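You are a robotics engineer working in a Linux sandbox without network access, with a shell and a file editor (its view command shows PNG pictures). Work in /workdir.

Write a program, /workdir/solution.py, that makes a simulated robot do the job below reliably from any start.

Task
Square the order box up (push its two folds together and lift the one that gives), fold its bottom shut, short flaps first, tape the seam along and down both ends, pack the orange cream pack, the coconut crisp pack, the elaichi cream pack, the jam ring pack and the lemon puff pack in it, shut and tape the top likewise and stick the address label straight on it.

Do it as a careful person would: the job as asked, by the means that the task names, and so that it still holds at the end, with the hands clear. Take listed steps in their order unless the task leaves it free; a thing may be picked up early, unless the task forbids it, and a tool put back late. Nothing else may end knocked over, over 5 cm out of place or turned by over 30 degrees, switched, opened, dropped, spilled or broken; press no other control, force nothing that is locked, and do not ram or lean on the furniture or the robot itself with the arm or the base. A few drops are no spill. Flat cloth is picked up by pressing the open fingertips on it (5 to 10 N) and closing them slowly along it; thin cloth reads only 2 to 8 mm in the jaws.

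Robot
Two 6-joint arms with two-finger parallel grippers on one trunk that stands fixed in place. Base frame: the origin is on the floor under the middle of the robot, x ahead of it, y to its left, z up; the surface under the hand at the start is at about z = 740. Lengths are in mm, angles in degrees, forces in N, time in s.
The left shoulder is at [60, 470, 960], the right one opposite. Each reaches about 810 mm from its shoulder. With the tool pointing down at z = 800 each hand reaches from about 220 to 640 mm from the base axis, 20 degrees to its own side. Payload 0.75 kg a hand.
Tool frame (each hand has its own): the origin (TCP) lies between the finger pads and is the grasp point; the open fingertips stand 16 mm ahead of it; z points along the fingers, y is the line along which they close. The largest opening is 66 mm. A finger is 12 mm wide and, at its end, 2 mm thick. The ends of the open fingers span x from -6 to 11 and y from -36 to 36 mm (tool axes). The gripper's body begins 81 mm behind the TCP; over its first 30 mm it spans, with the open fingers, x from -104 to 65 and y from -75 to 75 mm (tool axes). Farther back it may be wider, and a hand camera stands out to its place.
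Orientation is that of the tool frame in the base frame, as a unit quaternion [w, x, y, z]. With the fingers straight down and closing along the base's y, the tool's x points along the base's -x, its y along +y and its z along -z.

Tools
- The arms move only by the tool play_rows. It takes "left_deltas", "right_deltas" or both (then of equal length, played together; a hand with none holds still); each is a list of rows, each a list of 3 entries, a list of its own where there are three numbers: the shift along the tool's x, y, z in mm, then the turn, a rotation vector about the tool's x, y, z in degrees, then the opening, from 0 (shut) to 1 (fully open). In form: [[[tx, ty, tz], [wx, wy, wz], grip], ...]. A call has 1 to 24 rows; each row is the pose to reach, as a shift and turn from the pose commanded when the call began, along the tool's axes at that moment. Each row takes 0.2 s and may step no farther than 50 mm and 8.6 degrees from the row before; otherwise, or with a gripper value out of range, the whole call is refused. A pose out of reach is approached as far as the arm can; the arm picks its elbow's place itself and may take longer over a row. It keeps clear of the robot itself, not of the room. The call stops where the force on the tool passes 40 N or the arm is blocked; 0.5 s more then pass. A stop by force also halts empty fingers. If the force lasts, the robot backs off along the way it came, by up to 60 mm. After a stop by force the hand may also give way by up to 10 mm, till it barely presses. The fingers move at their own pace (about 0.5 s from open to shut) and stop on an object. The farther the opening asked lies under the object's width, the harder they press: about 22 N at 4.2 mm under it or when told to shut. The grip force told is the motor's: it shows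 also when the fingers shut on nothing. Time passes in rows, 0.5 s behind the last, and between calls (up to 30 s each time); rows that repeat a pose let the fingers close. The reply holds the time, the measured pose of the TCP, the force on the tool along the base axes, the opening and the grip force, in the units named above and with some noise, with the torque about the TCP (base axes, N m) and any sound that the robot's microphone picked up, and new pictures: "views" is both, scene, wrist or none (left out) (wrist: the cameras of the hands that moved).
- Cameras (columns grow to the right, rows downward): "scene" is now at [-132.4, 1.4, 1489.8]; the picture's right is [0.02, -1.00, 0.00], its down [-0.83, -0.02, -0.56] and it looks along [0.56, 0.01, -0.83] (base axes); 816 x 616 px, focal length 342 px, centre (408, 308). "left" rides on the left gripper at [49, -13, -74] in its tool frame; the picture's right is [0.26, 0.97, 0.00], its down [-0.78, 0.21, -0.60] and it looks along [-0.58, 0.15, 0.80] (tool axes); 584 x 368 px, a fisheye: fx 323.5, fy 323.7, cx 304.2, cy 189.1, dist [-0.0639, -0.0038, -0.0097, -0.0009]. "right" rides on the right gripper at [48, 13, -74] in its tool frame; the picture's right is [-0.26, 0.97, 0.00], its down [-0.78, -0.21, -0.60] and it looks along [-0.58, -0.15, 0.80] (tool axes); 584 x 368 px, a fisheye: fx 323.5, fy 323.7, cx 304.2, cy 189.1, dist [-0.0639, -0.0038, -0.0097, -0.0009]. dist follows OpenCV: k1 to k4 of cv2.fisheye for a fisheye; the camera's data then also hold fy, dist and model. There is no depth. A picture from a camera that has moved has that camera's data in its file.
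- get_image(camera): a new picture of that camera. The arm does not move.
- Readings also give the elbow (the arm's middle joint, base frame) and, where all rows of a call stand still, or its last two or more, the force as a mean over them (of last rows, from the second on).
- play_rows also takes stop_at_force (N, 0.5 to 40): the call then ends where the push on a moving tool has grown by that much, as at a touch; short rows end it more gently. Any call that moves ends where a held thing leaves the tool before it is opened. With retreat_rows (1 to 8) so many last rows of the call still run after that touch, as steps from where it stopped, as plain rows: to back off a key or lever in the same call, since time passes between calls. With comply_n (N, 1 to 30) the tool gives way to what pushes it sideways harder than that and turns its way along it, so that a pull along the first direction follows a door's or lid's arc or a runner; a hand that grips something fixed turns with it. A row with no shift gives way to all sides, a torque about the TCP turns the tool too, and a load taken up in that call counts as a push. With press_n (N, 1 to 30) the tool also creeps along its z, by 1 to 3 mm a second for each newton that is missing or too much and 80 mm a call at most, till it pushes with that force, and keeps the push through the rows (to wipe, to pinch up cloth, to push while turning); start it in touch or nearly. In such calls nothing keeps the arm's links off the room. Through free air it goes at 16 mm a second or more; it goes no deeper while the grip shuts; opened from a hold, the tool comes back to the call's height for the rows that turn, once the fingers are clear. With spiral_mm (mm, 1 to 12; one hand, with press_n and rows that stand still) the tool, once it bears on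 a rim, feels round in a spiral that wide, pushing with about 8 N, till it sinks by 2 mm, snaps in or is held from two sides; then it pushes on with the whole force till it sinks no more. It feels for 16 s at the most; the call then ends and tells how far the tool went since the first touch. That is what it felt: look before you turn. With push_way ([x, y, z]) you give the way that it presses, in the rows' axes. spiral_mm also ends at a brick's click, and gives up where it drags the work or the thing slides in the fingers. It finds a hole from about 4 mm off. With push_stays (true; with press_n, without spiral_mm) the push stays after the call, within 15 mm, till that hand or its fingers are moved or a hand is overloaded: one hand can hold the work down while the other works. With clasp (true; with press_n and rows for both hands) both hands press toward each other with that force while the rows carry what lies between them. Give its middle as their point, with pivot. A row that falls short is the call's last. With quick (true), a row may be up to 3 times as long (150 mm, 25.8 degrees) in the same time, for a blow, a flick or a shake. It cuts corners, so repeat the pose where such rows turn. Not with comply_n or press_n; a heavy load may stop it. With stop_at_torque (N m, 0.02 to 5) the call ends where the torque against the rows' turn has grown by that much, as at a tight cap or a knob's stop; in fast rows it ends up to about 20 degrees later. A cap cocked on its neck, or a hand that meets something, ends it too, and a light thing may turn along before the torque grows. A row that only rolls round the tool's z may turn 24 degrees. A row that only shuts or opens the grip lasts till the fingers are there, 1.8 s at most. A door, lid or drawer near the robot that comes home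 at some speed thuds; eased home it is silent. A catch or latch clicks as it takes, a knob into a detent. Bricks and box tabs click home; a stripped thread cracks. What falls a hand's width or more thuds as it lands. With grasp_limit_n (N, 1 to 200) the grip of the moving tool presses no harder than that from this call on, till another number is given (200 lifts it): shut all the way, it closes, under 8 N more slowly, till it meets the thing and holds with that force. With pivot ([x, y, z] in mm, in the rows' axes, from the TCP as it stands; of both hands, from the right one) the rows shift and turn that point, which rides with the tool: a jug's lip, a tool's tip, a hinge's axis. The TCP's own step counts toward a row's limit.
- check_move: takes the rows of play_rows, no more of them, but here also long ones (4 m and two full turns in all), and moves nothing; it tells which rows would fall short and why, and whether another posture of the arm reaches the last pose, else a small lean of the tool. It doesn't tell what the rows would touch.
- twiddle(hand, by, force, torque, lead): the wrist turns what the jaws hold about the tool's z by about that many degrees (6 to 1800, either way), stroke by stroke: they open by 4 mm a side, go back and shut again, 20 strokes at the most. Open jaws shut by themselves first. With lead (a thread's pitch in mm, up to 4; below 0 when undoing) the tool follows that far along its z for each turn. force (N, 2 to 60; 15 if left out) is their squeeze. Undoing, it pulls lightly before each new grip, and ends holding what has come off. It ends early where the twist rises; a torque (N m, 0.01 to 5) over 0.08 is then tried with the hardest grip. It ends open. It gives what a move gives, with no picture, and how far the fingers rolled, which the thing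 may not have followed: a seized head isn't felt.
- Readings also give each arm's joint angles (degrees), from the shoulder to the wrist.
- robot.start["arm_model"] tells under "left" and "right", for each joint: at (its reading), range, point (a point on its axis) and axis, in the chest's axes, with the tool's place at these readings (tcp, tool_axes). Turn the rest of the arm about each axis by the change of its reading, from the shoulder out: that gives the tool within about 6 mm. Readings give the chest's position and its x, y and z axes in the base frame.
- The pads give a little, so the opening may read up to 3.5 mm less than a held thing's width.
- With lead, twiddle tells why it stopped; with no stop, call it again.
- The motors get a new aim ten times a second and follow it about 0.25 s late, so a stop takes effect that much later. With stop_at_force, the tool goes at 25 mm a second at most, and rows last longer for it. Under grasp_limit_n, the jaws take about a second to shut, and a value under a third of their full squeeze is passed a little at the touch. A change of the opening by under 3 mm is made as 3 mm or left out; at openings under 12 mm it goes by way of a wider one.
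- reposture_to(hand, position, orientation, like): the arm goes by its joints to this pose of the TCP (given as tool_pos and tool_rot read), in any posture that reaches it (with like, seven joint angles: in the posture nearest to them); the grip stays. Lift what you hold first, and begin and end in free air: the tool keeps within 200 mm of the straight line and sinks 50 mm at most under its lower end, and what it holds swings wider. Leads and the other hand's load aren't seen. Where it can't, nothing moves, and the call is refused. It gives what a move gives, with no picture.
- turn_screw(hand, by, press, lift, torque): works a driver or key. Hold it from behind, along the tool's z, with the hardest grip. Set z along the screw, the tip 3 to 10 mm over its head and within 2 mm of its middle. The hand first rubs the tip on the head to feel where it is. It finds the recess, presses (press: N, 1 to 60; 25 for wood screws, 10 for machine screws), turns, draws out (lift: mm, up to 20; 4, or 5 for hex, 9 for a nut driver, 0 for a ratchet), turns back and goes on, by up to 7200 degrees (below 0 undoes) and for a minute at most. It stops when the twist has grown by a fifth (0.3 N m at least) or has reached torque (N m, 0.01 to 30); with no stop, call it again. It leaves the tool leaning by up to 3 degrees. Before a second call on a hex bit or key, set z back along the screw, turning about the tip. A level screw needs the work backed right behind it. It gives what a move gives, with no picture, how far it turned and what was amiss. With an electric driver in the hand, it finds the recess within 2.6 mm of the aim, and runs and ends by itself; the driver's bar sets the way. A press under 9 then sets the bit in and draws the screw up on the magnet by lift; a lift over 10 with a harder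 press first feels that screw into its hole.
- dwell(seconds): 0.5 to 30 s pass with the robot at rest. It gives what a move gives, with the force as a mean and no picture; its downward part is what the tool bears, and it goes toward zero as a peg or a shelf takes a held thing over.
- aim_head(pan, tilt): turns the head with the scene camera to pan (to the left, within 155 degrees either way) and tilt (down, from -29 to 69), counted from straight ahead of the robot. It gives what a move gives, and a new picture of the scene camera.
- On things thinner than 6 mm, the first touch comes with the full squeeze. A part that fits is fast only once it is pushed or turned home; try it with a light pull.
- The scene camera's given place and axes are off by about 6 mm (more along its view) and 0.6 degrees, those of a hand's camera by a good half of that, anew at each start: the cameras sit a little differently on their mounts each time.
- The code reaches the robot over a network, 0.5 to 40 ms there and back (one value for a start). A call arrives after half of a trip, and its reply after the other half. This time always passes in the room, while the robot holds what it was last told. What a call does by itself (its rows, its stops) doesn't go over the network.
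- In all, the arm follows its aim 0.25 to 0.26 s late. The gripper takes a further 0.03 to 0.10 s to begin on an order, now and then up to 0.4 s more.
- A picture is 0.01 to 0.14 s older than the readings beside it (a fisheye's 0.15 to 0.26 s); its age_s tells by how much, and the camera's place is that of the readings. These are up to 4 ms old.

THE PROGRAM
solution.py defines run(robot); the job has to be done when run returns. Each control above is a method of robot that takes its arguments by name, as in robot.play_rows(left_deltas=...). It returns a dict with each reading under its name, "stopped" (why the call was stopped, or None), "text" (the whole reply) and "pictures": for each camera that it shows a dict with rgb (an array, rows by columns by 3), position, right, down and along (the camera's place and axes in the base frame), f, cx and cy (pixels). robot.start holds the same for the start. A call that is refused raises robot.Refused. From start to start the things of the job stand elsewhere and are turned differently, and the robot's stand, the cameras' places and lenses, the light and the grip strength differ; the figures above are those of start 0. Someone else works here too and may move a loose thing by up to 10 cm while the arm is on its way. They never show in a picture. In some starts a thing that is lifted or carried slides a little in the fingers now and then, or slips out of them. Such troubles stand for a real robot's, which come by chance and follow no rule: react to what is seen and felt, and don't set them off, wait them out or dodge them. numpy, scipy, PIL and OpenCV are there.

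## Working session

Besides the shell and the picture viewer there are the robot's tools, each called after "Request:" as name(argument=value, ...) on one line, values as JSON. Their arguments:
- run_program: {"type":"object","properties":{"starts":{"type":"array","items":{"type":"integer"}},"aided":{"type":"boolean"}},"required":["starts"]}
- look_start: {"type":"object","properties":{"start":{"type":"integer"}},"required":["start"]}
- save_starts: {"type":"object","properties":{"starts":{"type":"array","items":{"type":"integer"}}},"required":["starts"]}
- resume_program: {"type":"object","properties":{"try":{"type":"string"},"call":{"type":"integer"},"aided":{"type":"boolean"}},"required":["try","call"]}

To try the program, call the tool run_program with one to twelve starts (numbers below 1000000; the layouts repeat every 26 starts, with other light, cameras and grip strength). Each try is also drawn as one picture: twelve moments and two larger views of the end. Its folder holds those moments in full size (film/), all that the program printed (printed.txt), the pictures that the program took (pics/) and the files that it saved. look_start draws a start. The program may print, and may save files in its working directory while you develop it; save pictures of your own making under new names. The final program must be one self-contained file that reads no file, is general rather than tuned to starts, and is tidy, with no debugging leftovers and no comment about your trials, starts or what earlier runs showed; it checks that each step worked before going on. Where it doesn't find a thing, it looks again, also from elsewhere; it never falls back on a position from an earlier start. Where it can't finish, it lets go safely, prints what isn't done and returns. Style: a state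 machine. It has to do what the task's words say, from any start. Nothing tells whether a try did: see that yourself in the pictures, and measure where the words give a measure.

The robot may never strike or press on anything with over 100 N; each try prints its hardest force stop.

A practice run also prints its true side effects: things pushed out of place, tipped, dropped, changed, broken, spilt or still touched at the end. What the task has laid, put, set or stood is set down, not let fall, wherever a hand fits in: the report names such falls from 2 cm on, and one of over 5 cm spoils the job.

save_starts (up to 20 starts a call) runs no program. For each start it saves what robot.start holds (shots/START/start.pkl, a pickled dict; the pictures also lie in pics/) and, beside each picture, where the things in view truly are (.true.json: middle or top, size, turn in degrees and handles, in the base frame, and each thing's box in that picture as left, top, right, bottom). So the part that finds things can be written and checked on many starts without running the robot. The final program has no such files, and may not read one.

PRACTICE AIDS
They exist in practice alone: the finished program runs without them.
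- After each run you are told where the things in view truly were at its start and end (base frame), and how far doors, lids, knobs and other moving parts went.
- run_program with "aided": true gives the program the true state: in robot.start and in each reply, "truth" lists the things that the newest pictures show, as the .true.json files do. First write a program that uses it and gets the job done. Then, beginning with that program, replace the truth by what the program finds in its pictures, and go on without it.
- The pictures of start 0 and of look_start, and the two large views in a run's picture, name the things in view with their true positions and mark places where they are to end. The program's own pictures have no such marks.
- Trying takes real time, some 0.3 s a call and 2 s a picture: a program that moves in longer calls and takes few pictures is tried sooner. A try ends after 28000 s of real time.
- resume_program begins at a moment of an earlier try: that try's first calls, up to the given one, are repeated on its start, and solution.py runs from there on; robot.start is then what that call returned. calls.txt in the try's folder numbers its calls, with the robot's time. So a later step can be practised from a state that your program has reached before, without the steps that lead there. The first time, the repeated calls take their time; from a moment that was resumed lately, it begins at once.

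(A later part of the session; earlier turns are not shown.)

```bash
cd /workdir && sed -n 420,720p src/h_job.py
```

```text
            self.expect(box.ajar)
            raise Trouble('the long flaps have not gone down')
        self.done(f'shut its {box.end}')
        self.bare = [up_first_end, onto_seam, along_seam, down_last_end]
        return self.tape_seam

    def fold_bottom_flaps(self, box):
        """Bends both short flaps well past shut, so that they stay, and folds the long ones over them."""
        body = self.body

        def short(*values):
            return [on_short_flap(box, side, *values) for side in (1, -1)]

        def long(*values):
            return [on_long_flap(box, side, *values) for side in (-1, 1)]

        if min(box.bottom[1::2]) < 80 and max(box.bottom[::2]) < 35:
            way = sweep(short, [(0, 0, 90, 25), *SHORT_FOLD, *OVERBEND])
            self.approach_both(short(0, 0, 90, 25), *way)
            body.both(*way, step=10)
            body.call('dwell', seconds=20)
            body.both(*[short(*key) for key in SHORT_RETURN], step=15)
            self.expect(replace(box, bottom=(0, 88, 0, 88)))
            self.rest()
            self.see_box()
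            if min(self.see_flaps(1, 3)) < 78:
                raise Trouble('a short flap has sprung back')
            box = self.box
        way = sweep(long, LONG_FOLD)
        self.approach_both([raised(pose, Z * 40) for pose in long(0, 0, 17)], long(0, 0, 17), *way)
        body.both(long(0, 0, 17))
        body.both(long(0, 0), *way, step=10)

    def fold_top_flaps(self, box):
        """The packs are under the right short flap, so the right hand keeps it down till a long flap is over it."""
        body, left, right = self.body, self.left, self.right
        along = box.level_axes[0]
        folding = [(0, 0, 90, 25), *SHORT_FOLD]
        way = sweep(lambda *values: (on_short_flap(box, 1, *values), pinning_short_flap(box, *values)), folding)
        bend = sweep(partial(on_short_flap, box, 1), [SHORT_FOLD[-1], *OVERBEND])
        self.approach({left: [on_short_flap(box, 1, *folding[0]), *(pair[0] for pair in way), *bend],
                       right: [pinning_short_flap(box, *folding[0]), *(pair[1] for pair in way)]})
        body.both(*way, step=10)
        body.go(left, *bend, step=10)
        body.go(right, pinning_short_flap(box, 90, 6, 25), pinning_short_flap(box, 94, 16, 25), step=7)
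        body.call('dwell', seconds=12)
        body.go(left, *[on_short_flap(box, 1, *key) for key in SHORT_RETURN], step=15)
        self.expect(replace(box, top=(0, 88, 0, 90)))
        for arm, side in ((left, -1), (right, 1)):
            if arm is right:
                body.lift_off(right, Z * 25, Z * 110 - along * 50)

            def long(angle, force, gap=0):
                return on_long_flap(box, side, angle, force, gap, start=0)

            way = sweep(long, LONG_FOLD)
            body.grip(arm, way[0][2], wait=1)
            reach(body, arm, [raised(long(0, 0, 17), Z * 40), long(0, 0, 17), *way])
            body.go(arm, long(0, 0, 17))
            body.go(arm, long(0, 0), *way[:10], step=10)
        body.both(*sweep(lambda *values: [on_long_flap(box, side, *values, start=0) for side in (-1, 1)], LONG_FOLD[2:]),
                  step=10)

    def hold_seam(self):
        """Puts the left hand astride the seam, unless it is there."""
        pose = on_long_flap(self.box, -1, 90, 15)
        if self.left.holds == 'flaps' and self.left.grip > 0.5:
            return
        if self.left.holds == 'flaps':
            self.body.lift_off(self.left, Z * 25)
            self.body.go(self.left, raised(pose, Z * 25))
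        else:
            self.approach({self.left: [raised(pose, Z * 60), pose]})
        self.body.go(self.left, raised(pose, FREE), pose, step=10)
        self.left.hold('flaps')

    def lay_tape(self, stretch, rips):
        """Lays a stretch if it is still bare, a second time if too little tape is heard to come off; tells if it caught."""
        for force in (8, 10):
            hover, *keys = stretch(force)
            self.roll_tape(hover)
            if stretch is not down_last_end:            # there the roll hides the roller from the camera
                self.see_gun_in_hand()
            if stretch not in self.bare or self.roll_tape(hover, *keys) >= rips:
                return True
        return False

    def tape_seam(self):
        body, right = self.body, self.right
        if right.holds == 'gun' and right.opening > 12:
            self.put_gun(GUN_PARK)
            self.rest(right)
        self.see_box()
        self.hold_seam()
        self.take_gun()
        box = self.see_box()
        travel(body, right, right.solve(*self.roller(-172, 60, -15)[:2], vec(0, 0, 90, 0, 180, 0)))
        self.lay_tape(up_first_end, 1)
        if not self.lay_tape(onto_seam, 2):
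            raise Trouble('the tape has not caught on the flaps')
        self.roll_tape((-50, 36, -10))
        body.lift_off(self.left, Z * 20)
        body.go(self.left, beside_seam(box, gap=25))
        body.go(self.left, beside_seam(box), beside_seam(box, 18), step=10)
        body.glide(right, postures(right.shoulder, *self.roller(-50, 40, 24)[:2])[1], 5)
        self.lay_tape(along_seam, 3)
        self.roll_tape((124, 36, 50))
        self.lay_tape(down_last_end, 1)
        self.roll_tape((208, 30, 48), (208, 70, 45))
        return self.check_tape

    def check_tape(self):
        if self.left.holds == 'flaps':
            self.left.hold(None)
            self.body.lift_off(self.left, Z * 50)
        self.rest(self.left)
        if self.right.holds == 'gun':
            self.put_gun(GUN_PARK)
        self.rest()
        box, top = self.see_box(self.box.ajar), self.edges.view
        along, across = box.level_axes
        seam = np.outer(range(-118, 120, 4), along)
        if getattr(box, box.end) != SHUT:
            print('The flaps have sprung open.')
            self.to_do.insert(0, f'shut its {box.end}')
            return self.shut_flaps
        end = peek(self.body, self.right, box.lid - 134 * along - 20 * Z, along - Z * 0.9, 220)
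        self.rest()
        down = np.outer(range(12, 42, 3), -Z)
        spots = {up_first_end: (end, down - 134 * along), onto_seam: (top, seam[:18]), along_seam: (top, seam[18:]),
                 down_last_end: (top, down + 134 * along)}
        self.bare = [stretch for stretch, (view, points) in spots.items()
                     if np.count_nonzero(~taped(view, box.lid + points, across)) > 1]
        if self.bare:
            print('Tape is missing:', ', '.join(stretch.__name__.replace('_', ' ') for stretch in self.bare))
            return self.tape_seam
        self.done(f'tape its {box.end}')
        return self.stand_upright if box.end == 'bottom' else self.take_label

    def stand_upright(self):
        if self.see_box(replace(self.box, roll=UPRIGHT)).roll != UPRIGHT:
            self.place_box(ROLL_SITE, 25, 6)
            self.roll_box(UPRIGHT, PACK_SITE)
            self.rest()
            if self.see_box(replace(self.box, roll=BOTTOM_UP)).roll != UPRIGHT:
                raise Trouble('the box has not turned')
        return self.pack

    def pack(self):
        body, arm = self.body, self.left
        name = next(iter(self.packs))
        down, spot, level = PACK_SLOTS[list(PACKS).index(name)]
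        if arm.holds != 'pack' or arm.opening < 40:
            arm.hold(None)
            self.see_box()
            self.place_box(PACK_SITE, 25, 6)
            self.rest(self.right)
            self.take_pack(name)
        box = self.see_box()
        along, across = box.level_axes

        def inside(where, height, grip=None):
            return on_pack(vec(box.x, box.y, TABLE + height) + along * where - across * 10, across, grip)

        height = level + 33
        way = [inside(down, 255), inside(down, height + 50), inside(down, height + 4), inside(spot, height + 4), inside(spot, height)]
        self.approach({arm: way})
        body.go(arm, way[1])
        body.go(arm, *way[2:], step=10)
        if arm.opening < 40:
            raise Trouble(f'the {name} has slipped out')
        arm.hold(None)
        body.grip(arm, 0.8)
        body.go(arm, inside(spot, height + 50), step=15)
        body.go(arm, inside(spot / 2, 255))
        del self.packs[name]
        self.done(f'pack the {name}')
        return self.pack if self.packs else self.present_box

    def take_pack(self, name):
        body, arm = self.body, self.left
        pack = self.see_pack(name)
        way = pack.axes[:, 0] * np.sign(pack.axes[:, 0] @ vec(-0.5, 1, 0))
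        body.grip(arm, 0.87, wait=1)
        reach(body, arm, [on_pack(pack.p + Z * 120 + way * 60, way), on_pack(pack.p, way), on_pack(pack.p + Z * 230, way)])
        seen = find_pack(body.look(arm), name, pack.p - 100, pack.p + 100)
        if seen is None or np.linalg.norm(seen.p - pack.p) > 25:
            raise Trouble(f'the {name} has been moved')
        way = seen.axes[:, 0] * np.sign(seen.axes[:, 0] @ way)
        grasp = seen.p + Z * 13 + way * ((pack.p - seen.p) @ way)
        body.go(arm, on_pack(grasp + Z * 42, way))
        self.confirm(f'the {name}', arm, [(PACKS[name], PACK_SHAPE)], seen, 7)
        body.go(arm, on_pack(grasp, way), step=12)
        body.grip(arm, 0.6)
        if not 42 < arm.opening < 52:
            body.grip(arm, 0.87)
            raise Trouble(f'the {name} is not in the jaws')
        del body.blocks[name]
        p, R = arm.goal
        arm.hold('pack', 1.2, PACK_GRASP, PACK_GRASP, (seen.p - p + PACK_SHAPE @ seen.axes.T) @ R, -R[2])
        body.go(arm, on_pack(grasp + Z * 30, way), step=10)
        body.go(arm, on_pack(grasp + Z * 215, way))

    def take_label(self):
        body, arm = self.body, self.right
        self.see_box()
        self.place_box(LABEL_SITE, 25, 8)
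        self.rest()
        label = self.seek('the label', find_label)
        way = label.axes[:, 0]
        edge = label.p - way * 44
        route = [on_label(edge + Z * up - way * back, way, 22, 0.35) for back, up in ((40, 25), (25, 0), (0, 0), (50, 56), (70, 160))]
        body.grip(arm, 0.35, wait=1)
        reach(body, arm, route)
        body.go(arm, route[1], step=10)
        body.go(arm, route[2], step=6)
        body.grip(arm, 0, wait=4)
        arm.hold('label', corners=lattice((-38, 38), (0, -35), (20, 115)))
        body.go(arm, route[3][:2], step=5)
        body.go(arm, route[4][:2])
        return self.stick_label

    def stick_label(self):
        body, left, right = self.body, self.left, self.right
        box = self.see_box()
        along, across = box.level_axes
        middle = box.lid + across * LABEL_OFF_SEAM

        def edge(spot, height, grip=None):
            return on_label(middle + along * spot + Z * height, along, 30, grip)

        def finger(spot, aside, force=0.0, gap=0.0):
            return touch(middle + along * spot + across * aside + Z * gap, frame(lean(along, 28), across), HEEL, 0.3, -Z * force)

        arc = [edge(57 - np.sqrt(102 ** 2 - height ** 2), height) for height in (65, 55, 45, 30, 15, 6)]
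        self.approach({right: [edge(-28, 110), *arc, edge(-85, 60)], left: [finger(60, 0, gap=110), finger(35, 0), finger(-52, 0)]})
        body.go(right, edge(-28, 80), step=10)
        body.go(right, *arc, step=5, wait=1)
        body.go(left, finger(45, 0, gap=20))
        body.go(left, finger(45, 0), finger(45, 0, 6), finger(0, 0, 6), step=8)
        body.go(right, edge(-45, 8, 0.2), wait=3)
        right.hold(None)
        body.go(right, edge(-75, 8), step=4)
        body.go(right, edge(-100, 60))
        self.rest(right)
        for aside in (0, 22, -22):
            body.go(left, finger(0, aside, gap=8), finger(0, aside), *[finger(spot, aside, 6) for spot in (0, -52, 52)],
                    finger(52, aside), finger(52, aside, gap=8), step=10)
        body.lift_off(left, Z * 60)
        self.rest()
        self.done('stick the label on')
        return self.return_gun

    def return_gun(self):
        self.take_gun()
        self.put_gun(self.gun_home)
        self.rest()
        self.see_gun()
        if np.linalg.norm(self.gun.p - self.gun_home.p) > 25 or abs(wrap(self.gun.yaw - self.gun_home.yaw)) > 12:
            raise Trouble('the tape gun is not back in its place')
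        self.done('put the tape gun back')
        return None


# Angle, force, and distance from the crease and from the flap, along the way of a folding hand.
SHORT_FOLD = [(0, 0, 66, 15), (0, 0, 66, 0), (45, 3.5, 62, 0), (90, 4, 58, 0)]
OVERBEND = [(115, 4.5, 58, 0), (142, 5, 58, 0)]
SHORT_RETURN = [(115, 2), (90, 0), (70, 0), (45, 0, 80), (15, 0, 115)]
LONG_FOLD = [(0, 0), (20, 4.5), (48, 5.5), (70, 6), (85, 7), (90, 7)]


# The stretches of the tape. A key is where the roller is along and over the lid, the gun's slope, and its pushes.
def up_first_end(force):
    return [(-172, 34, -15), (-172, -42, -15), (-146, -42, -15, 3), *[(-124, height, -15, force) for height in (-42, -22, 8)],
            (-152, 8, -15), (-152, 34, -10)]


def onto_seam(force):
    return [(-118, 30, -10), (-118, 16, -10), *[(spot, 12, -10, 0, force) for spot in (-118, -85, -50)], (-50, 12, -10),
            (-50, 36, -10)]


def along_seam(force):
    pressing = [(spot, 12, slope, 0, force) for spot, slope in ((-55, 24), (-10, 25), (35, 27), (90, 38), (128, 48))]
    return [(-55, 30, 24), (-55, 16, 24), *pressing, (124, 14, 50), (124, 34, 50)]


def down_last_end(force):
    return [(172, 24, 60), (166, -18, 66), (148, -18, 68, -force), (148, -40, 68, -force), (176, -40, 60), (180, 0, 58)]


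def run(robot):
    Job(robot).run()
```

```bash
cd /workdir && cat src/g_poses.py src/d_paths.py
```

```text
# ------------------------------------------------------------- hand poses
# A pose is (position, axes, grip, push). "Along" is the box's length, towards its left end.

FREE = np.zeros(3)
HEEL, TOE = vec(-4, 0, 17), vec(8, 0, 17)               # the two corners of the fingertips
PAD = vec(2, 0, 17)


def lean(side, angle):
    """The way of fingers that point down from a hand leaning over to one side."""
    return -Z * cosd(angle) - unit(side) * sind(angle)


def touch(point, R, contact, grip=None, push=FREE):
    """The pose that puts a point of the tool at a place."""
    return point - R @ contact, R, grip, push


def raised(pose, shift):
    return pose[0] + shift, pose[1], pose[2], FREE


def sweep(pose, keys, count=5):
    """Poses along straight stretches between lists of a pose function's arguments."""
    return [pose(*values) for one, other in zip(keys, keys[1:]) for values in np.linspace(one, other, count + 1)[1:]]


def on_folds(box, shear, force=0.0, left_lean=12.0, right_lean=0.0, gap=0.0):
    """The left fingertips standing on the table at one fold of the flat box, the right pushing and lifting the other."""
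    along, across = box.level_axes
    fold = vec(box.x, box.y, TABLE) + 130 * along
    chord = -along * (260 + 180 * cosd(shear)) + Z * 176 * (sind(shear) - sind(2))
    out, rise = along * (4 * sind(shear) + gap), Z * np.interp(shear, (20, 70), (4, -5))
    return (touch(fold + out + along * 12 * cosd(left_lean), frame(lean(along, left_lean), across), HEEL, 0.8,
                  along * (unit(chord) @ along) * force - Z * min(force, 3)),
            touch(fold + chord - out - 8 * along + rise, frame(lean(-along, right_lean), -across), TIP * Z, 0.8,
                  -unit(chord) * force))


def on_corner(box, shear, force):
    """The right hand bearing on the upper right corner of the box, which lies on its front wall."""
    along, across = box.level_axes
    up, out = -along * cosd(shear) + Z * sind(shear), -along * sind(shear) - Z * cosd(shear)
    point = vec(box.x, box.y, TABLE + 4) - 130 * along + 170 * up + out * (4 + 10 * np.tan(np.radians(max(0, 111 - shear))))
    return touch(point, frame(lean(along, 10), -across), TOE, 0.8, -up * force - out * min(force, 1.5))


def on_back(box, shear, force=0.0, gap=0.0):
    """The left hand pressing on the back wall of the box, which lies on its front wall."""
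    along, across = box.level_axes
    point = vec(box.x, box.y, TABLE + 8 + gap) + along * (80 - 180 * cosd(shear)) + Z * 180 * sind(shear)
    return touch(point, frame(lean(along, 15), across), HEEL, 0.8, along * min(force, 1.5) * (shear < 100) - Z * force)


def on_lid(box, force=0.0, gap=0.0):
    """Both hands pressing on the upper face, to slide the box."""
    along = box.level_axes[0]
    spots = (70, -230) if box.shear < 45 else (90, -90)
    return [touch(box.lid + along * spot + Z * gap, turn(Z * (box.yaw + twist)) @ frame(lean(X, 10), Y), HEEL, 0.8, -Z * force)
            for twist, spot in zip((-45, 180), spots)]


def on_flap_tops(box, grip, lift=0.0):
    """Both hands pinching the upright short flaps from above."""
    along, angles = box.level_axes[0], getattr(box, box.end)[1::2]
    return [(box.centre + side * along * (132 - 76 * sind(angle)) + Z * (49 + 76 * cosd(angle) + lift),
             frame(lean(side * Y - X, max(6, lift / 3)), along), grip, FREE) for side, angle in zip((1, -1), angles)]


def on_ends(middle, yaw, roll, dip, force=0.0, gap=0.0):
    """Both hands clasping the end walls: the left with shut fingers as a pivot, the right with open ones."""
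    along, across, _ = turn(Z * yaw).T
    return [touch(middle + side * along * (133 + gap),
                  turn(across * -side * dip) @ turn(along * roll) @ frame(-side * along, side * across), PAD,
                  float(side < 0), -side * along * force) for side in (1, -1)]


def on_short_flap(box, side, angle, force=0.0, radius=58.0, gap=0.0):
    """A hand folding the short flap at one end; it can bend the flap on into the box."""
    along, across = box.level_axes
    end = side * along
    normal = end * cosd(angle) + Z * sind(angle)
    early = np.clip(1 - angle / 60, 0, 1)
    way = lean(end, 15 + 15 * early) if side > 0 else lean(end * (1 - 0.7 * early) + across * early, 15 + 10 * early)
    point = box.centre + end * 130 + Z * 49 + radius * (Z * cosd(angle) - end * sind(angle)) + normal * (4 + gap)
    return touch(point, frame(way, side * across), TOE + (PAD - TOE) * np.clip((angle - 65) / 25, 0, 1), 0.5, -normal * force)


def pinning_short_flap(box, angle, force=0.0, radius=58.0, gap=0.0):
    """The right hand folding its short flap with shut fingers, which leave room for a long flap."""
    along, across = box.level_axes
    normal = -along * cosd(angle) + Z * sind(angle)
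    point = (box.centre - along * 130 + Z * 49 + radius * (Z * cosd(angle) + along * sind(angle)) + normal * (4 + gap)
             + across * np.interp(radius, (25, 58), (12, 0)))
    return touch(point, frame(lean(-along, 30 * (1 - angle / 90)), along), vec(2, 2, 17), 0, -normal * force)


def on_long_flap(box, side, angle, force=0.0, gap=0.0, start=45.0):
    """The left (side -1) or right (side 1) hand folding a long flap; the left ends astride the seam."""
    along, across = box.level_axes
    normal = side * across * cosd(angle) + Z * sind(angle)
    spot = np.interp(angle, (20, 50, 70, 85), (start, start + (45 - start) * 0.2, start + (45 - start) * 0.7, 45))
    spot -= side * np.interp(angle, (20, 45, 70, 85), (12, 20, 28, 30))
    if side < 0:
        tilt = np.interp(angle, (0, 20, 45, 70, 85, 90), (0, 5, 20, 20, 12, 0))
        R = turn(along * tilt) @ turn(Z * (min(box.yaw, 130) - 25)) @ frame(lean(X, 35 - angle / 4.5), Y)
        contact = TOE + (HEEL - TOE) * np.clip(angle / 60, 0, 1) - 24 * Y
    else:
        R = frame(lean(across - along * 0.6, 45), along)
        contact = min((HEEL, TOE), key=lambda corner: normal @ R @ corner)
    point = (box.centre + along * spot + side * across * 90 + Z * 53
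             + 70 * (Z * cosd(angle) - side * across * sind(angle)) + normal * (4 + gap))
    return touch(point, R, contact, 0.72 * (side < 0), -normal * force)


def beside_seam(box, force=0.0, gap=0.0):
    """The left hand holding the box by the far edge of its upper face."""
    along, across = box.level_axes
    R = frame(lean(along / 2 - across, 18), along + across / 2)
    return touch(box.lid + along * 75 - across * 80 + Z * (2 + gap), R, HEEL, 0.1, -Z * force)


def on_handle(gun):
    """The grasp of the gun's handle, aslant so that its end comes to rest against the hand."""
    ahead, aside, _ = gun.axes.T
    return gun.p - gun.axes @ GUN_GRASP, frame(lean(-ahead, GUN_SLANT), aside)


def gun_in_hand(slant, ahead=0.0, up=0.0):
    """The held gun's position and axes in the tool frame."""
    axes = turn(Y * (slant + 180))
    return axes @ (GUN_GRASP + (ahead, 0, up)), axes


def on_pack(point, way, grip=None):
    """The grasp of a pack whose length lies this way."""
    return touch(point, frame(lean(way, 20), np.cross(way, Z)), PACK_GRASP, grip)


def on_label(point, way, dip, grip=None):
    """The grasp of the label's edge, with one finger above it and one below."""
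    return touch(point, frame(way * cosd(dip) - Z * sind(dip), Z), TIP * Z, grip)


GUN_GRASP, GUN_SLANT = vec(55.3, 17.3, 10), 30.0
PACK_GRASP = vec(2, 0, 13)


# ------------------------------------------------------- ways through free air

class Block:
    """A box-shaped piece of the room that the arms keep out of."""

    def __init__(self, centre, size, axes=np.eye(3)):
        self.centre, self.half, self.axes = np.asarray(centre, float), np.asarray(size, float) / 2, axes

    def distance(self, points):
        over = np.abs((points - self.centre) @ self.axes) - self.half
        return np.linalg.norm(np.maximum(over, 0), axis=-1) + np.minimum(over.max(-1), 0)


FURNITURE = [Block((600, 0, TABLE - 200), (2000, 2000, 400)), Block((-330, 0, 433), (1000, 1400, 800)),
             Block((-170, 0, 1200), (200, 200, 800))]


def lattice(xs, ys, zs):
    return np.stack(np.meshgrid(xs, ys, zs), -1).reshape(-1, 3).astype(float)


PALM = np.vstack([lattice((-22, 22), np.linspace(-76, 76, 7), (-97, -71)), lattice((40, 62), (-24, 24), (-90, -70)),
                  lattice((-42, 20), (-35, 0, 35), (-120, -150, -175, -200)),
                  *(lattice([x], (-23, 23), [z]) for x, z in ((-100, -92), (-117, -117), (-80, -135), (-70, -100)))])
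FINGER = vec((-4, 1, 17), (8, 1, 17), (-11, 10, 0), (11, 10, 0), (-19, 20, -25), (16, 20, -25), (-27, 25, -48),
             (27, 25, -48), (-19, 5, -25), (16, 5, -25))


def outline(arm, q):
    """Balls (centres and radii) that cover an arm and what it carries."""
    p, R, joints, _ = chain(arm.shoulder, q)
    finger = FINGER + Y * arm.grip * 33
    hand = p + np.vstack([PALM, finger, finger * (1, -1, 1), arm.carried]) @ R.T
    links = np.vstack([np.linspace(joints[1], joints[2], 7), np.linspace(joints[2], joints[3], 9)])
    return np.vstack([hand, links]), np.repeat((0.0, 40.0), (len(hand), len(links)))


def clearance(body, arm, q):
    """How far an arm at these joint angles stays from the room and from the other arm."""
    points, radii = outline(arm, q)
    other = body.left if arm is body.right else body.right
    others, other_radii = outline(other, other.goal_q)
    room = min((block.distance(points) - radii).min() for block in FURNITURE + list(body.blocks.values()))
    return min(room, (cdist(points, others) - radii[:, None] - other_radii).min() - 10)


def joint_gap(one, other):
    return np.abs((other - one) * (3, 3, 2, 1, 1, 0.6)).sum(-1)


def leg_is_free(body, arm, one, other):
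    """Whether the straight way between two nodes (joint angles, margin) keeps its distance and spares what is carried."""
    count = int(joint_gap(one[0], other[0]) / 7) + 2
    strain = max(MOST_TORQUE, *(arm.torque(q)[1] + 0.1 for q, _ in (one, other)))
    for i in sorted(range(count), key=lambda i: -(i & -i)):
        q = one[0] + (other[0] - one[0]) * i / count
        margin = min(30, one[1] + 3 * i, other[1] + 3 * (count - i))
        if (clearance(body, arm, q) < margin or (chain(arm.shoulder, q)[1] @ arm.underside)[2] > 0.55
                or arm.torque(q)[1] > strain):
            return False
    return True


def find_way(body, arm, goal):
    """Joint angles to pass through on a free way to the goal: two trees of ways grow towards each other."""
    def node(q):
        return q, min(30, clearance(body, arm, q) - 3)

    def nearest(tree, q):
        return min(tree, key=lambda way: joint_gap(way[-1][0], q))

    def shortened(way):
        last = next(i for i in range(len(way) - 1, 0, -1) if i == 1 or leg_is_free(body, arm, way[0], way[i]))
        return [way[last][0]] + (shortened(way[last:]) if last < len(way) - 1 else [])

    random, ends = np.random.default_rng(0), [node(arm.goal_q), node(goal)]
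    if leg_is_free(body, arm, *ends):
        return [goal]
    trees = [[[end]] for end in ends]
    for attempt in range(3000):
        own, other = trees[attempt % 2], trees[1 - attempt % 2]
        q = goal + (arm.goal_q - goal) * random.uniform(0, 1, 2).repeat(3)
        q[:3] += (REST[arm.name][:3] - q[:3]) * random.uniform(0, 1)
        q = q + random.normal(0, 1, 6) * (15, 12, 12, 25, 25, 25) * min(2, attempt / 30)
        way = nearest(own, q)
        new = node(way[-1][0] + (q - way[-1][0]) * min(1, random.uniform(30, 200) / joint_gap(way[-1][0], q)))
        if joint_room(new[0]) < 8 or abs(new[0][4]) < 10 or new[1] < min(30, way[-1][1] + 5) or arm.torque(new[0])[1] > MOST_TORQUE:
            continue
        if leg_is_free(body, arm, way[-1], new):
            own.append(way + [new])
            rest = nearest(other, new[0])
            if leg_is_free(body, arm, new, rest[-1]):
                way = own[-1] + rest[::-1]
                return shortened(way[::-1] if attempt % 2 else way)
    raise Trouble(f'the {arm.name} arm finds no free way')


def travel(body, arm, goal):
    """Takes an arm to these joint angles without touching anything."""
    for end in find_way(body, arm, goal):
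        start = arm.goal_q
        count = int(np.abs((end - start) / (40, 30, 30, 50, 40, 70)).max()) + 1
        for q in np.linspace(start, end, count + 1)[1:]:
            body.swing(arm, q)


def posture_for(arm, route, margin=4):
    """Joint angles for the first pose of a route from which the arm can follow all of it with most room."""
    rated = []
    for first in postures(arm.shoulder, *route[0][:2]):
        q, room = first, joint_room(first)
        for (p0, R0, *_), (p1, R1, *_) in zip(route, route[1:]):
            twist = turn_of(R0.T @ R1)
            count = int(max(np.linalg.norm(p1 - p0) / 30, np.linalg.norm(twist) / 6)) + 1
            for k in np.linspace(0, 1, count + 1)[1:]:
                found = postures(arm.shoulder, p0 + (p1 - p0) * k, R0 @ turn(twist * k))
                new = min(found, key=lambda near: np.abs(near - q).sum(), default=q + 90)
                room = min(room, joint_room(new), abs(new[4]) - 4, 2 * (22 - np.abs(new - q).max()))
                q = new
        if room > margin:
            rated.append((min(room, 20) - np.abs(first - arm.goal_q).sum() / 100, first))
    if not rated:
        raise Trouble(f'the {arm.name} arm has no posture for {np.round(route[0][0])}')
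    return max(rated, key=lambda item: item[0])[1]


def reach(body, arm, route):
    """Takes an arm to the first pose of a route, in a posture that can follow the rest of it."""
    travel(body, arm, posture_for(arm, route))


def peek(body, arm, target, way, distance):
    """A picture of a place from this distance, looking this way with a hand's camera."""
    along, down = unit(vec(-0.58, 0.15 * arm.side, 0.8)), unit(vec(-0.78, 0.21 * arm.side, -0.6))
    options = []
    for up in (Z, -Z, X, -X, Y, -Y):
        if abs(up @ unit(way)) < 0.9:
            R = frame(way, up) @ frame(along, down).T
            p = target - unit(way) * distance - R @ vec(48.5, -13 * arm.side, -74)
            options += [q for q in postures(arm.shoulder, p, R) if joint_room(q) > 6 and clearance(body, arm, q) > 25]
    if not options:
        raise Trouble(f'the {arm.name} arm cannot look at {np.round(target)}')
    travel(body, arm, min(options, key=lambda q: np.abs(q - arm.q).sum()))
    return body.look(arm)
```

```bash
cd /workdir && cat src/f_things.py src/e_box.py
```

```text
# --------------------------------------------------- seeing the other things

WOOD = vec(150, 119, 85)
# Hue from and to, saturation from and to, and brightness from and to, once the wood looks like WOOD.
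COLOURS = {'red': (-20, 9, 0.5, 1, 35, 999), 'tape': (18, 40, 0.58, 1, 45, 999), 'orange': (4, 34, 0.68, 1, 70, 999),
           'yellow': (43, 85, 0.5, 1, 45, 999), 'green': (95, 140, 0.35, 1, 60, 999), 'tray': (140, 175, 0.3, 1, 25, 130),
           'white': (-180, 180, 0, 0.22, 135, 999), 'robot': (-180, 180, 0, 0.35, 0, 85)}
PACKS = {'orange cream pack': 'orange', 'coconut crisp pack': 'white', 'elaichi cream pack': 'green',
         'jam ring pack': 'red', 'lemon puff pack': 'yellow'}


def circle(radius, count=16):
    angles = np.arange(count) * 360 / count
    return radius * np.column_stack([cosd(angles), sind(angles), 0 * angles])


def cylinder(centre, radius, low, high):
    return np.vstack([circle(radius) + (*centre, z) for z in (low, high)])


# Shapes are lists of a colour and the corners of a convex part. The gun's x runs from its handle to its roll.
PACK_SHAPE = np.vstack([cylinder((0, 0), 23, -52, 52)[:, ::-1], lattice((-67, 67), (-23, 23), [0])])
LABEL_SHAPE = [('white', lattice((-57, 57), (-38, 38), [0]))]
ROLL, ROLLER = vec(34, 7.5, 0), vec(141.5, -50.5, 0)
GUN_SHAPE = [('tape', cylinder(ROLL[:2], 55, -22, 26)), ('red', cylinder(ROLL[:2], 37, 26, 27)),
             ('red', lattice((-153, -33), (-28, -7), (-16, 20)))]
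HELD_GUN_SHAPE = [('tape', np.vstack([cylinder(ROLLER[:2], 12, -22, 26), cylinder((27, -46), 1, -22, 26)])),
                  GUN_SHAPE[0], GUN_SHAPE[2]]
GUN_LEVEL, PACK_LEVEL = TABLE + 28, TABLE + 24


@dataclass(frozen=True)
class Place:
    p: np.ndarray
    yaw: float

    @property
    def axes(self):
        return turn(Z * self.yaw)


def white_balance(views):
    """The gains that give the table's wood its usual colour in one camera's pictures."""
    spots, logs = lattice(range(280, 900, 8), range(-550, 600, 8), [TABLE]), []
    for view in views:
        pixels = np.rint(view.pixel(spots)).astype(int)
        ahead = (spots - view.p) @ view.R[:, 2] > 0.6 * np.linalg.norm(spots - view.p, axis=1)
        columns, rows = pixels[ahead & (pixels >= 0).all(1) & (pixels < view.rgb.shape[1::-1]).all(1)].T
        logs.append(np.log(view.rgb[rows, columns] + 1.0))
    red, green, blue = np.vstack(logs).T
    wood = (red - blue > 0.25) & (np.abs(red - green - 0.27) < 0.23) & (np.abs(red - 4.65) < 0.85)
    if wood.sum() < 200:
        raise Trouble('a camera does not show the table')
    return WOOD / np.exp(np.median(red[wood]) - vec(0, np.median((red - green)[wood]), np.median((red - blue)[wood])))


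def coloured(view, colour):
    """1 where a picture has this colour and 0 elsewhere."""
    hsv = cv2.cvtColor(cv2.GaussianBlur((view.rgb * view.gains).astype(np.float32), (0, 0), 0.6), cv2.COLOR_RGB2HSV)
    hsv[..., 0] = wrap(hsv[..., 0])
    limits = np.reshape(COLOURS[colour], (3, 2))
    return ((hsv >= limits[:, 0]) & (hsv <= limits[:, 1])).all(2).astype(np.float32)


def sample(view, image, points):
    """A picture's values at a grid of points of the room."""
    pixels = view.pixel(points).astype(np.float32)
    return cv2.remap(image, pixels[..., 0], pixels[..., 1], cv2.INTER_LINEAR)


def level_grid(low, high, z, pitch):
    xs, ys = np.meshgrid(np.arange(low[0], high[0], pitch), np.arange(low[1], high[1], pitch), indexing='ij')
    return np.dstack([xs, ys, np.full(xs.shape, float(z))])


def best_bar(grid, mask, length, width, yaws=range(0, 180, 6)):
    """Where on a level grid a bar of this size holds most of a mask, with little of it round about."""
    pitch = grid[1, 0, 0] - grid[0, 0, 0]
    offsets = level_grid(*np.outer((-1, 1), (1, 1)) * (pitch * (int(length * 0.75 / pitch) + 5)) + [[0], [1]], 0, pitch)
    found = []
    for yaw in yaws:
        over = (np.abs(offsets @ turn(Z * yaw))[..., :2] - (length / 2, width / 2)).max(2)
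        inside, ring = over < 0, (over > 3) & (over < 18)
        response = cv2.filter2D(mask, -1, inside / inside.sum() - ring / ring.sum(), borderType=cv2.BORDER_CONSTANT)
        found.append((response.max(), yaw, response.argmax()))
    share, yaw, index = max(found)
    return Place(grid.reshape(-1, 3)[index], yaw), share


class Silhouette:
    """Rates how well a coloured shape covers its colours in a picture; the robot may hide parts of it."""

    def __init__(self, view, shape, p, R, miss=1.0):
        self.view, self.shape = view, shape
        pixels = view.pixel(p + np.vstack([points for _, points in shape]) @ R.T)
        size = np.linalg.norm(p - view.p) / view.focal[0]
        self.corner, self.zoom = pixels.min(0) - 45 / size, size * 1.2
        self.size = np.clip((np.ptp(pixels, axis=0) + 90 / size) * self.zoom, 8, 600).astype(int)
        self.crop = np.column_stack([np.eye(2), -self.corner]) * self.zoom
        seen = 1 - coloured(view, 'robot')
        gains = [coloured(view, colour) * (1 + miss) - miss * seen for colour, _ in shape]
        self.gains = [cv2.warpAffine(gain, self.crop, self.size.tolist()) for gain in gains]

    def cover(self, p, R):
        """The summed agreement and the area of the shape at this pose."""
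        parts = np.zeros(self.size[::-1], np.uint8)
        for i, (_, points) in enumerate(self.shape):
            pixels = (self.view.pixel(p + points @ R.T) - self.corner) * self.zoom
            cv2.fillConvexPoly(parts, cv2.convexHull(np.rint(pixels * 16).astype(np.int32)), i + 1, cv2.LINE_8, 4)
        return sum(gain[parts == i + 1].sum() for i, gain in enumerate(self.gains)), max(1, np.count_nonzero(parts))

    def fit(self, pose, steps):
        """The parameters of pose() that fit best, sought from zero on, and the share of the shape that agrees."""
        best, scale = np.zeros(len(steps)), 1.0
        score, area = self.cover(*pose(best))
        moves = np.array([move for move in np.ndindex((3,) * len(steps)) if 0 < np.count_nonzero(np.subtract(move, 1)) < 3])
        for _ in range(60):
            tries = best + (moves - 1) * steps * scale
            covers = [self.cover(*pose(values)) for values in tries]
            pick = max(range(len(tries)), key=lambda i: covers[i][0])
            if covers[pick][0] > score:
                best, (score, area) = tries[pick], covers[pick]
            elif scale < 0.1:
                break
            else:
                scale /= 2
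        return best, score / area


def fit_place(view, shape, place, miss=1.0):
    """Refines where a level thing lies; also gives the share of it that has the right colours."""
    found, share = Silhouette(view, shape, place.p, place.axes, miss).fit(
        lambda v: (place.p + place.axes @ (v[0], v[1], 0), turn(Z * (place.yaw + v[2]))), vec(6, 6, 4))
    return Place(place.p + place.axes @ (found[0], found[1], 0), place.yaw + found[2]), share


def find_label(view, low=(520, -330), high=(850, 0)):
    """The label on its feeder, or None."""
    grid = level_grid(low, high, LABEL_LEVEL, 2.0)
    place, share = best_bar(grid, sample(view, coloured(view, 'white'), grid), 114, 76, range(-45, 45, 5))
    return fit_place(view, LABEL_SHAPE, place, 0.3)[0] if share > 0.4 else None


def find_gun(view, low=(200, -720), high=(900, 300)):
    """The tape gun lying on the table with its roll up, or None."""
    grid = level_grid(low, high, GUN_LEVEL + 26, 3.0)
    radius = np.linalg.norm(level_grid((-57, -57), (58, 58), 0, 3.0), axis=2)
    core, rim = (cv2.filter2D(sample(view, coloured(view, colour), grid), -1, spot / spot.sum())
                 for colour, spot in (('red', radius < 35), ('tape', np.abs(radius - 47) < 8)))
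    if (core * rim).max() < 0.15:
        return None
    roll, red = grid.reshape(-1, 3)[(core * rim).argmax()] - Z * 26, coloured(view, 'red')
    handles = [roll + (lattice(range(-150, -35, 5), (-24, -17, -10), [0]) - ROLL) @ turn(Z * yaw).T
               for yaw in range(-180, 180, 3)]
    yaw = 3 * cv2.blur(sample(view, red, np.array(handles)).mean(1), (1, 5)).argmax() - 180
    place, share = fit_place(view, GUN_SHAPE, Place(roll - turn(Z * yaw) @ ROLL, yaw))
    return place if share > 0.3 else None


def find_pack(view, name, low, high, keep_off=()):
    """A pack lying on the tray or the table outside the given blocks, or None."""
    grid = level_grid(low, high, PACK_LEVEL, 3.0)
    mask = sample(view, coloured(view, PACKS[name]), grid)
    for block in keep_off:
        mask[block.distance(grid) < 20] = 0
    place, share = best_bar(grid, mask, 135, 52)
    return fit_place(view, [(PACKS[name], PACK_SHAPE)], place, 0.1)[0] if share > 0.2 else None


def taped(view, spots, across):
    """For each spot of a seam, whether there is tape on both its sides; hidden spots count as taped."""
    bright, warm, _ = chroma(view)
    grid = spots[:, None] + np.outer((-48, -42, 42, 48, -9, -6, 6, 9), across)
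    bright, warm, hidden = (sample(view, image, grid) for image in (bright, warm, coloured(view, 'robot')))
    card = hidden[:, :4] < 0.1
    if not card.any():
        return np.ones(len(spots), bool)
    tape = (warm - np.median(warm[:, :4][card]) > 0.25) | (bright - np.median(bright[:, :4][card]) > 0.3)
    return (tape | (cv2.dilate(hidden, np.ones((3, 3))) > 0.1))[:, 4:].reshape(-1, 2, 2).any(2).all(1)


# ------------------------------------------------------------ seeing the box

UPRIGHT, LYING, BOTTOM_UP = 0, 90, 180
OPEN, SHUT = (0, 0, 0, 0), (90, 90, 90, 90)
FLAP = 91.0


@dataclass(frozen=True)
class Box:
    """The order box. Its axes are its length, front to back, and bottom to top.

    Walls and flaps are listed as front, left, back, right; a flap is open at 0 and shut at 90 degrees."""
    x: float
    y: float
    yaw: float
    roll: float = LYING
    shear: float = 90.0
    bottom: tuple = OPEN
    top: tuple = OPEN

    @cached_property
    def axes(self):
        return turn(Z * self.yaw) @ turn(X * self.roll)

    @cached_property
    def panels(self):
        """The four corners of each wall and each flap, with the box resting on the table."""
        side = vec(-cosd(self.shear), sind(self.shear), 0) * 180
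        folds = [vec(-130, -90, 0), vec(130, -90, 0), vec(130, -90, 0) + side, vec(-130, -90, 0) + side]
        walls, flaps = [], []
        for i in range(4):
            out = np.cross(unit(folds[(i + 1) % 4] - folds[i]), Z)
            a, b = folds[i] + 2 * out, folds[(i + 1) % 4] + 2 * out
            half = Z * (49 if i % 2 else 53)
            walls.append([a - half, b - half, b + half, a + half])
            for up, angle in ((-1, self.bottom[i]), (1, self.top[i])):
                reach = FLAP * (Z * up * cosd(angle) - out * sind(angle))
                flaps.append([a + up * half, a + up * half + reach, b + up * half + reach, b + up * half])
        corners = np.array(walls + flaps) @ self.axes.T
        return corners + vec(self.x, self.y, TABLE + 2 * (self.roll != BOTTOM_UP) - corners[..., 2].min())

    @property
    def centre(self):
        return self.panels[0].mean(0) + 92 * self.axes[:, 1]

    @property
    def level_axes(self):
        """The directions along and across the box on the table."""
        return turn(Z * self.yaw).T[:2]

    @property
    def end(self):
        """Which end is up."""
        return 'bottom' if self.roll == BOTTOM_UP else 'top'

    @property
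    def lid(self):
        """The middle of the upper face."""
        return self.centre + Z * (180 * sind(self.shear) - 87 if self.roll == LYING else 55)

    @property
    def block(self):
        axes = turn(Z * self.yaw)
        corners = self.panels.reshape(-1, 3) @ axes
        return Block(axes @ (corners.min(0) + corners.max(0)) / 2, np.ptp(corners, axis=0) + 4, axes)

    @property
    def ajar(self):
        """The box with its long flaps sprung back after they were shut."""
        return replace(self, **{self.end: (50, 88, 50, 88)})

    def at(self, site, part=1.0):
        """The box after this part of the way to a site (x, y, yaw)."""
        return replace(self, x=self.x + (site[0] - self.x) * part, y=self.y + (site[1] - self.y) * part,
                       yaw=self.yaw + (site[2] - self.yaw) * part)

    def is_at(self, site, mm, degrees):
        return np.hypot(self.x - site[0], self.y - site[1]) < mm and abs(self.yaw - site[2]) < degrees

    def hides(self, eye, points):
        """Which points lie behind the card as seen from the eye."""
        origin = self.panels[:, 0]
        sides = self.panels[:, [1, 3]] - origin[:, None]
        sizes = np.linalg.norm(sides, axis=2)
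        normal = np.cross(sides[:, 0], sides[:, 1]) / sizes.prod(1)[:, None]
        rays = points - eye
        depth = ((origin - eye) * normal).sum(1) / (rays @ normal.T + 1e-9)
        hits = np.einsum('npk,psk->nps', eye + depth[..., None] * rays[:, None] - origin, sides) / sizes
        behind = np.abs(np.einsum('npk,pk->np', points[:, None] - origin, normal)) > 3
        return (behind & (depth < 1) & (depth > 0) & ((hits > 1) & (hits < sizes - 1)).all(2)).any(1)

    def edges(self, eye, pitch=10.0):
        """The ends of short pieces of the edges and creases that can be seen from the eye."""
        pieces = []
        for corners in self.panels:
            for a, b in zip(corners[:3], corners[1:]):
                marks = np.linspace(a, b, int(np.linalg.norm(b - a) / pitch) + 1)
                pieces.append(np.stack([marks[:-1], marks[1:]], 1))
        pieces = np.concatenate(pieces)
        return pieces[~self.hides(eye, pieces.mean(1))]

    def with_flap(self, end, i, angle):
        angles = list(getattr(self, end))
        angles[i] = angle
        return replace(self, **{end: tuple(angles)})


def chroma(view):
    """Log brightness, warmth (red over blue) and redness (red over green) of each pixel."""
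    log = np.log(view.rgb.astype(np.float32) + 4)
    return log.mean(2), log[..., 0] - log[..., 2], log[..., 0] - log[..., 1]


class EdgeMap:
    """How clearly a picture shows an edge or a thin line, at each pixel and in each of 16 directions."""

    def __init__(self, view):
        self.view = view
        bright, warm, _ = chroma(view)
        rows, columns = np.mgrid[-10:11, -10:11].astype(np.float32)
        fine = []
        for angle in np.arange(16) * 180 / 16:
            along, across = columns * cosd(angle) + rows * sind(angle), rows * cosd(angle) - columns * sind(angle)
            bell = np.exp(-along ** 2 / 32 - across ** 2 / 2.4)
            step, line = bell * across, bell * (across ** 2 - (bell * across ** 2).sum() / bell.sum())
            energy = np.sqrt(sum((weight * cv2.filter2D(channel, -1, kernel / np.abs(kernel).sum())) ** 2
                                 for channel, kernel, weight in ((bright, step, 1), (bright, line, 1.3), (warm, step, 2))))
            strength = energy / (energy + 0.04)
            fine.append(strength - cv2.GaussianBlur(strength, (0, 0), 4))
        self.fine = np.array(fine)
        self.wide = np.array([cv2.GaussianBlur(cv2.dilate(layer, np.ones((3, 3))), (0, 0), 1.2) for layer in fine])

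    def outline(self, box, pitch=10.0):
        """A box's visible pieces of edge, and the pixels that each stands for; overlapping ones share them."""
        pieces = box.edges(self.view.p, pitch)
        ends = self.view.pixel(pieces)
        run, middle = ends[:, 1] - ends[:, 0], ends.mean(1)
        length = np.linalg.norm(run, axis=1) + 1e-6
        way, apart = run / length[:, None], middle[None] - middle[:, None]
        along = np.abs((apart * way[:, None]).sum(2))
        across = apart[..., 0] * way[:, None, 1] - apart[..., 1] * way[:, None, 0]
        overlap = np.clip((length + length[:, None]) / 2 - along, 0, np.minimum(length, length[:, None]))
        shared = (overlap * np.exp(-across ** 2 / 8) * (way @ way.T) ** 16).sum(1)
        return pieces, length ** 2 / shared

    def strength(self, pieces, maps):
        ends = self.view.pixel(pieces)
        run, middle = ends[..., 1, :] - ends[..., 0, :], ends.mean(-2)
        layer = np.rint(np.arctan2(run[..., 1], run[..., 0]) * 16 / np.pi) % 16
        return map_coordinates(maps, [layer, middle[..., 1], middle[..., 0]], order=1)

    def rate(self, box):
        pieces, weights = self.outline(box)
        return (self.strength(pieces, self.fine) - 0.06) @ weights

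    def clarity(self, box):
        pieces, weights = self.outline(box)
        return self.strength(pieces, self.fine) @ weights / weights.sum()

    def settle(self, box, reach=4.0):
        """Shifts and turns a box till its edges lie on those of the picture."""
        (pieces, weights), middle = self.outline(box), vec(box.x, box.y, 0)
        steps, best = lattice(*[(-1, 0, 1)] * 3) * (1, 1, 0.4), np.zeros(3)
        while reach > 0.2:
            tries = best + steps * reach
            turns = Rotation.from_rotvec(tries[:, 2:] * Z, degrees=True).as_matrix()
            moved = np.einsum('tij,nej->tnei', turns, pieces - middle) + (middle + tries * (1, 1, 0))[:, None, None]
            pick = (self.strength(moved, self.fine) @ weights).argmax()
            best, reach = tries[pick], reach * (0.5 if pick == 13 else 0.95)
        return replace(box, x=box.x + best[0], y=box.y + best[1], yaw=box.yaw + best[2])

    def search(self, box, reach, swing):
        """The best place for a box of this shape within a reach (mm) and a swing (degrees) of where it is given."""
        shifts = lattice(*[np.arange(-reach, reach + 1, 8)] * 2, [0])
        found = []
        for yaw in box.yaw + np.arange(-swing, swing + 1, 3):
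            pieces, weights = self.outline(replace(box, yaw=yaw), 30)
            scores = (self.strength(pieces + shifts[:, None, None], self.wide) - 0.1) @ weights
            found += [(scores[i], box.x + shifts[i, 0], box.y + shifts[i, 1], yaw) for i in scores.argsort()[-2:]]
        return max((self.settle(replace(box, x=x, y=y, yaw=yaw)) for _, x, y, yaw in sorted(found)[-5:]), key=self.rate)

    def fit_flaps(self, box, end, which, angles=range(-12, 150, 3)):
        for i in which:
            box = max((box.with_flap(end, i, angle) for angle in angles), key=self.rate)
        return box

    def fit_shear(self, box, angles):
        return max((replace(box, shear=angle) for angle in angles), key=self.rate)
```

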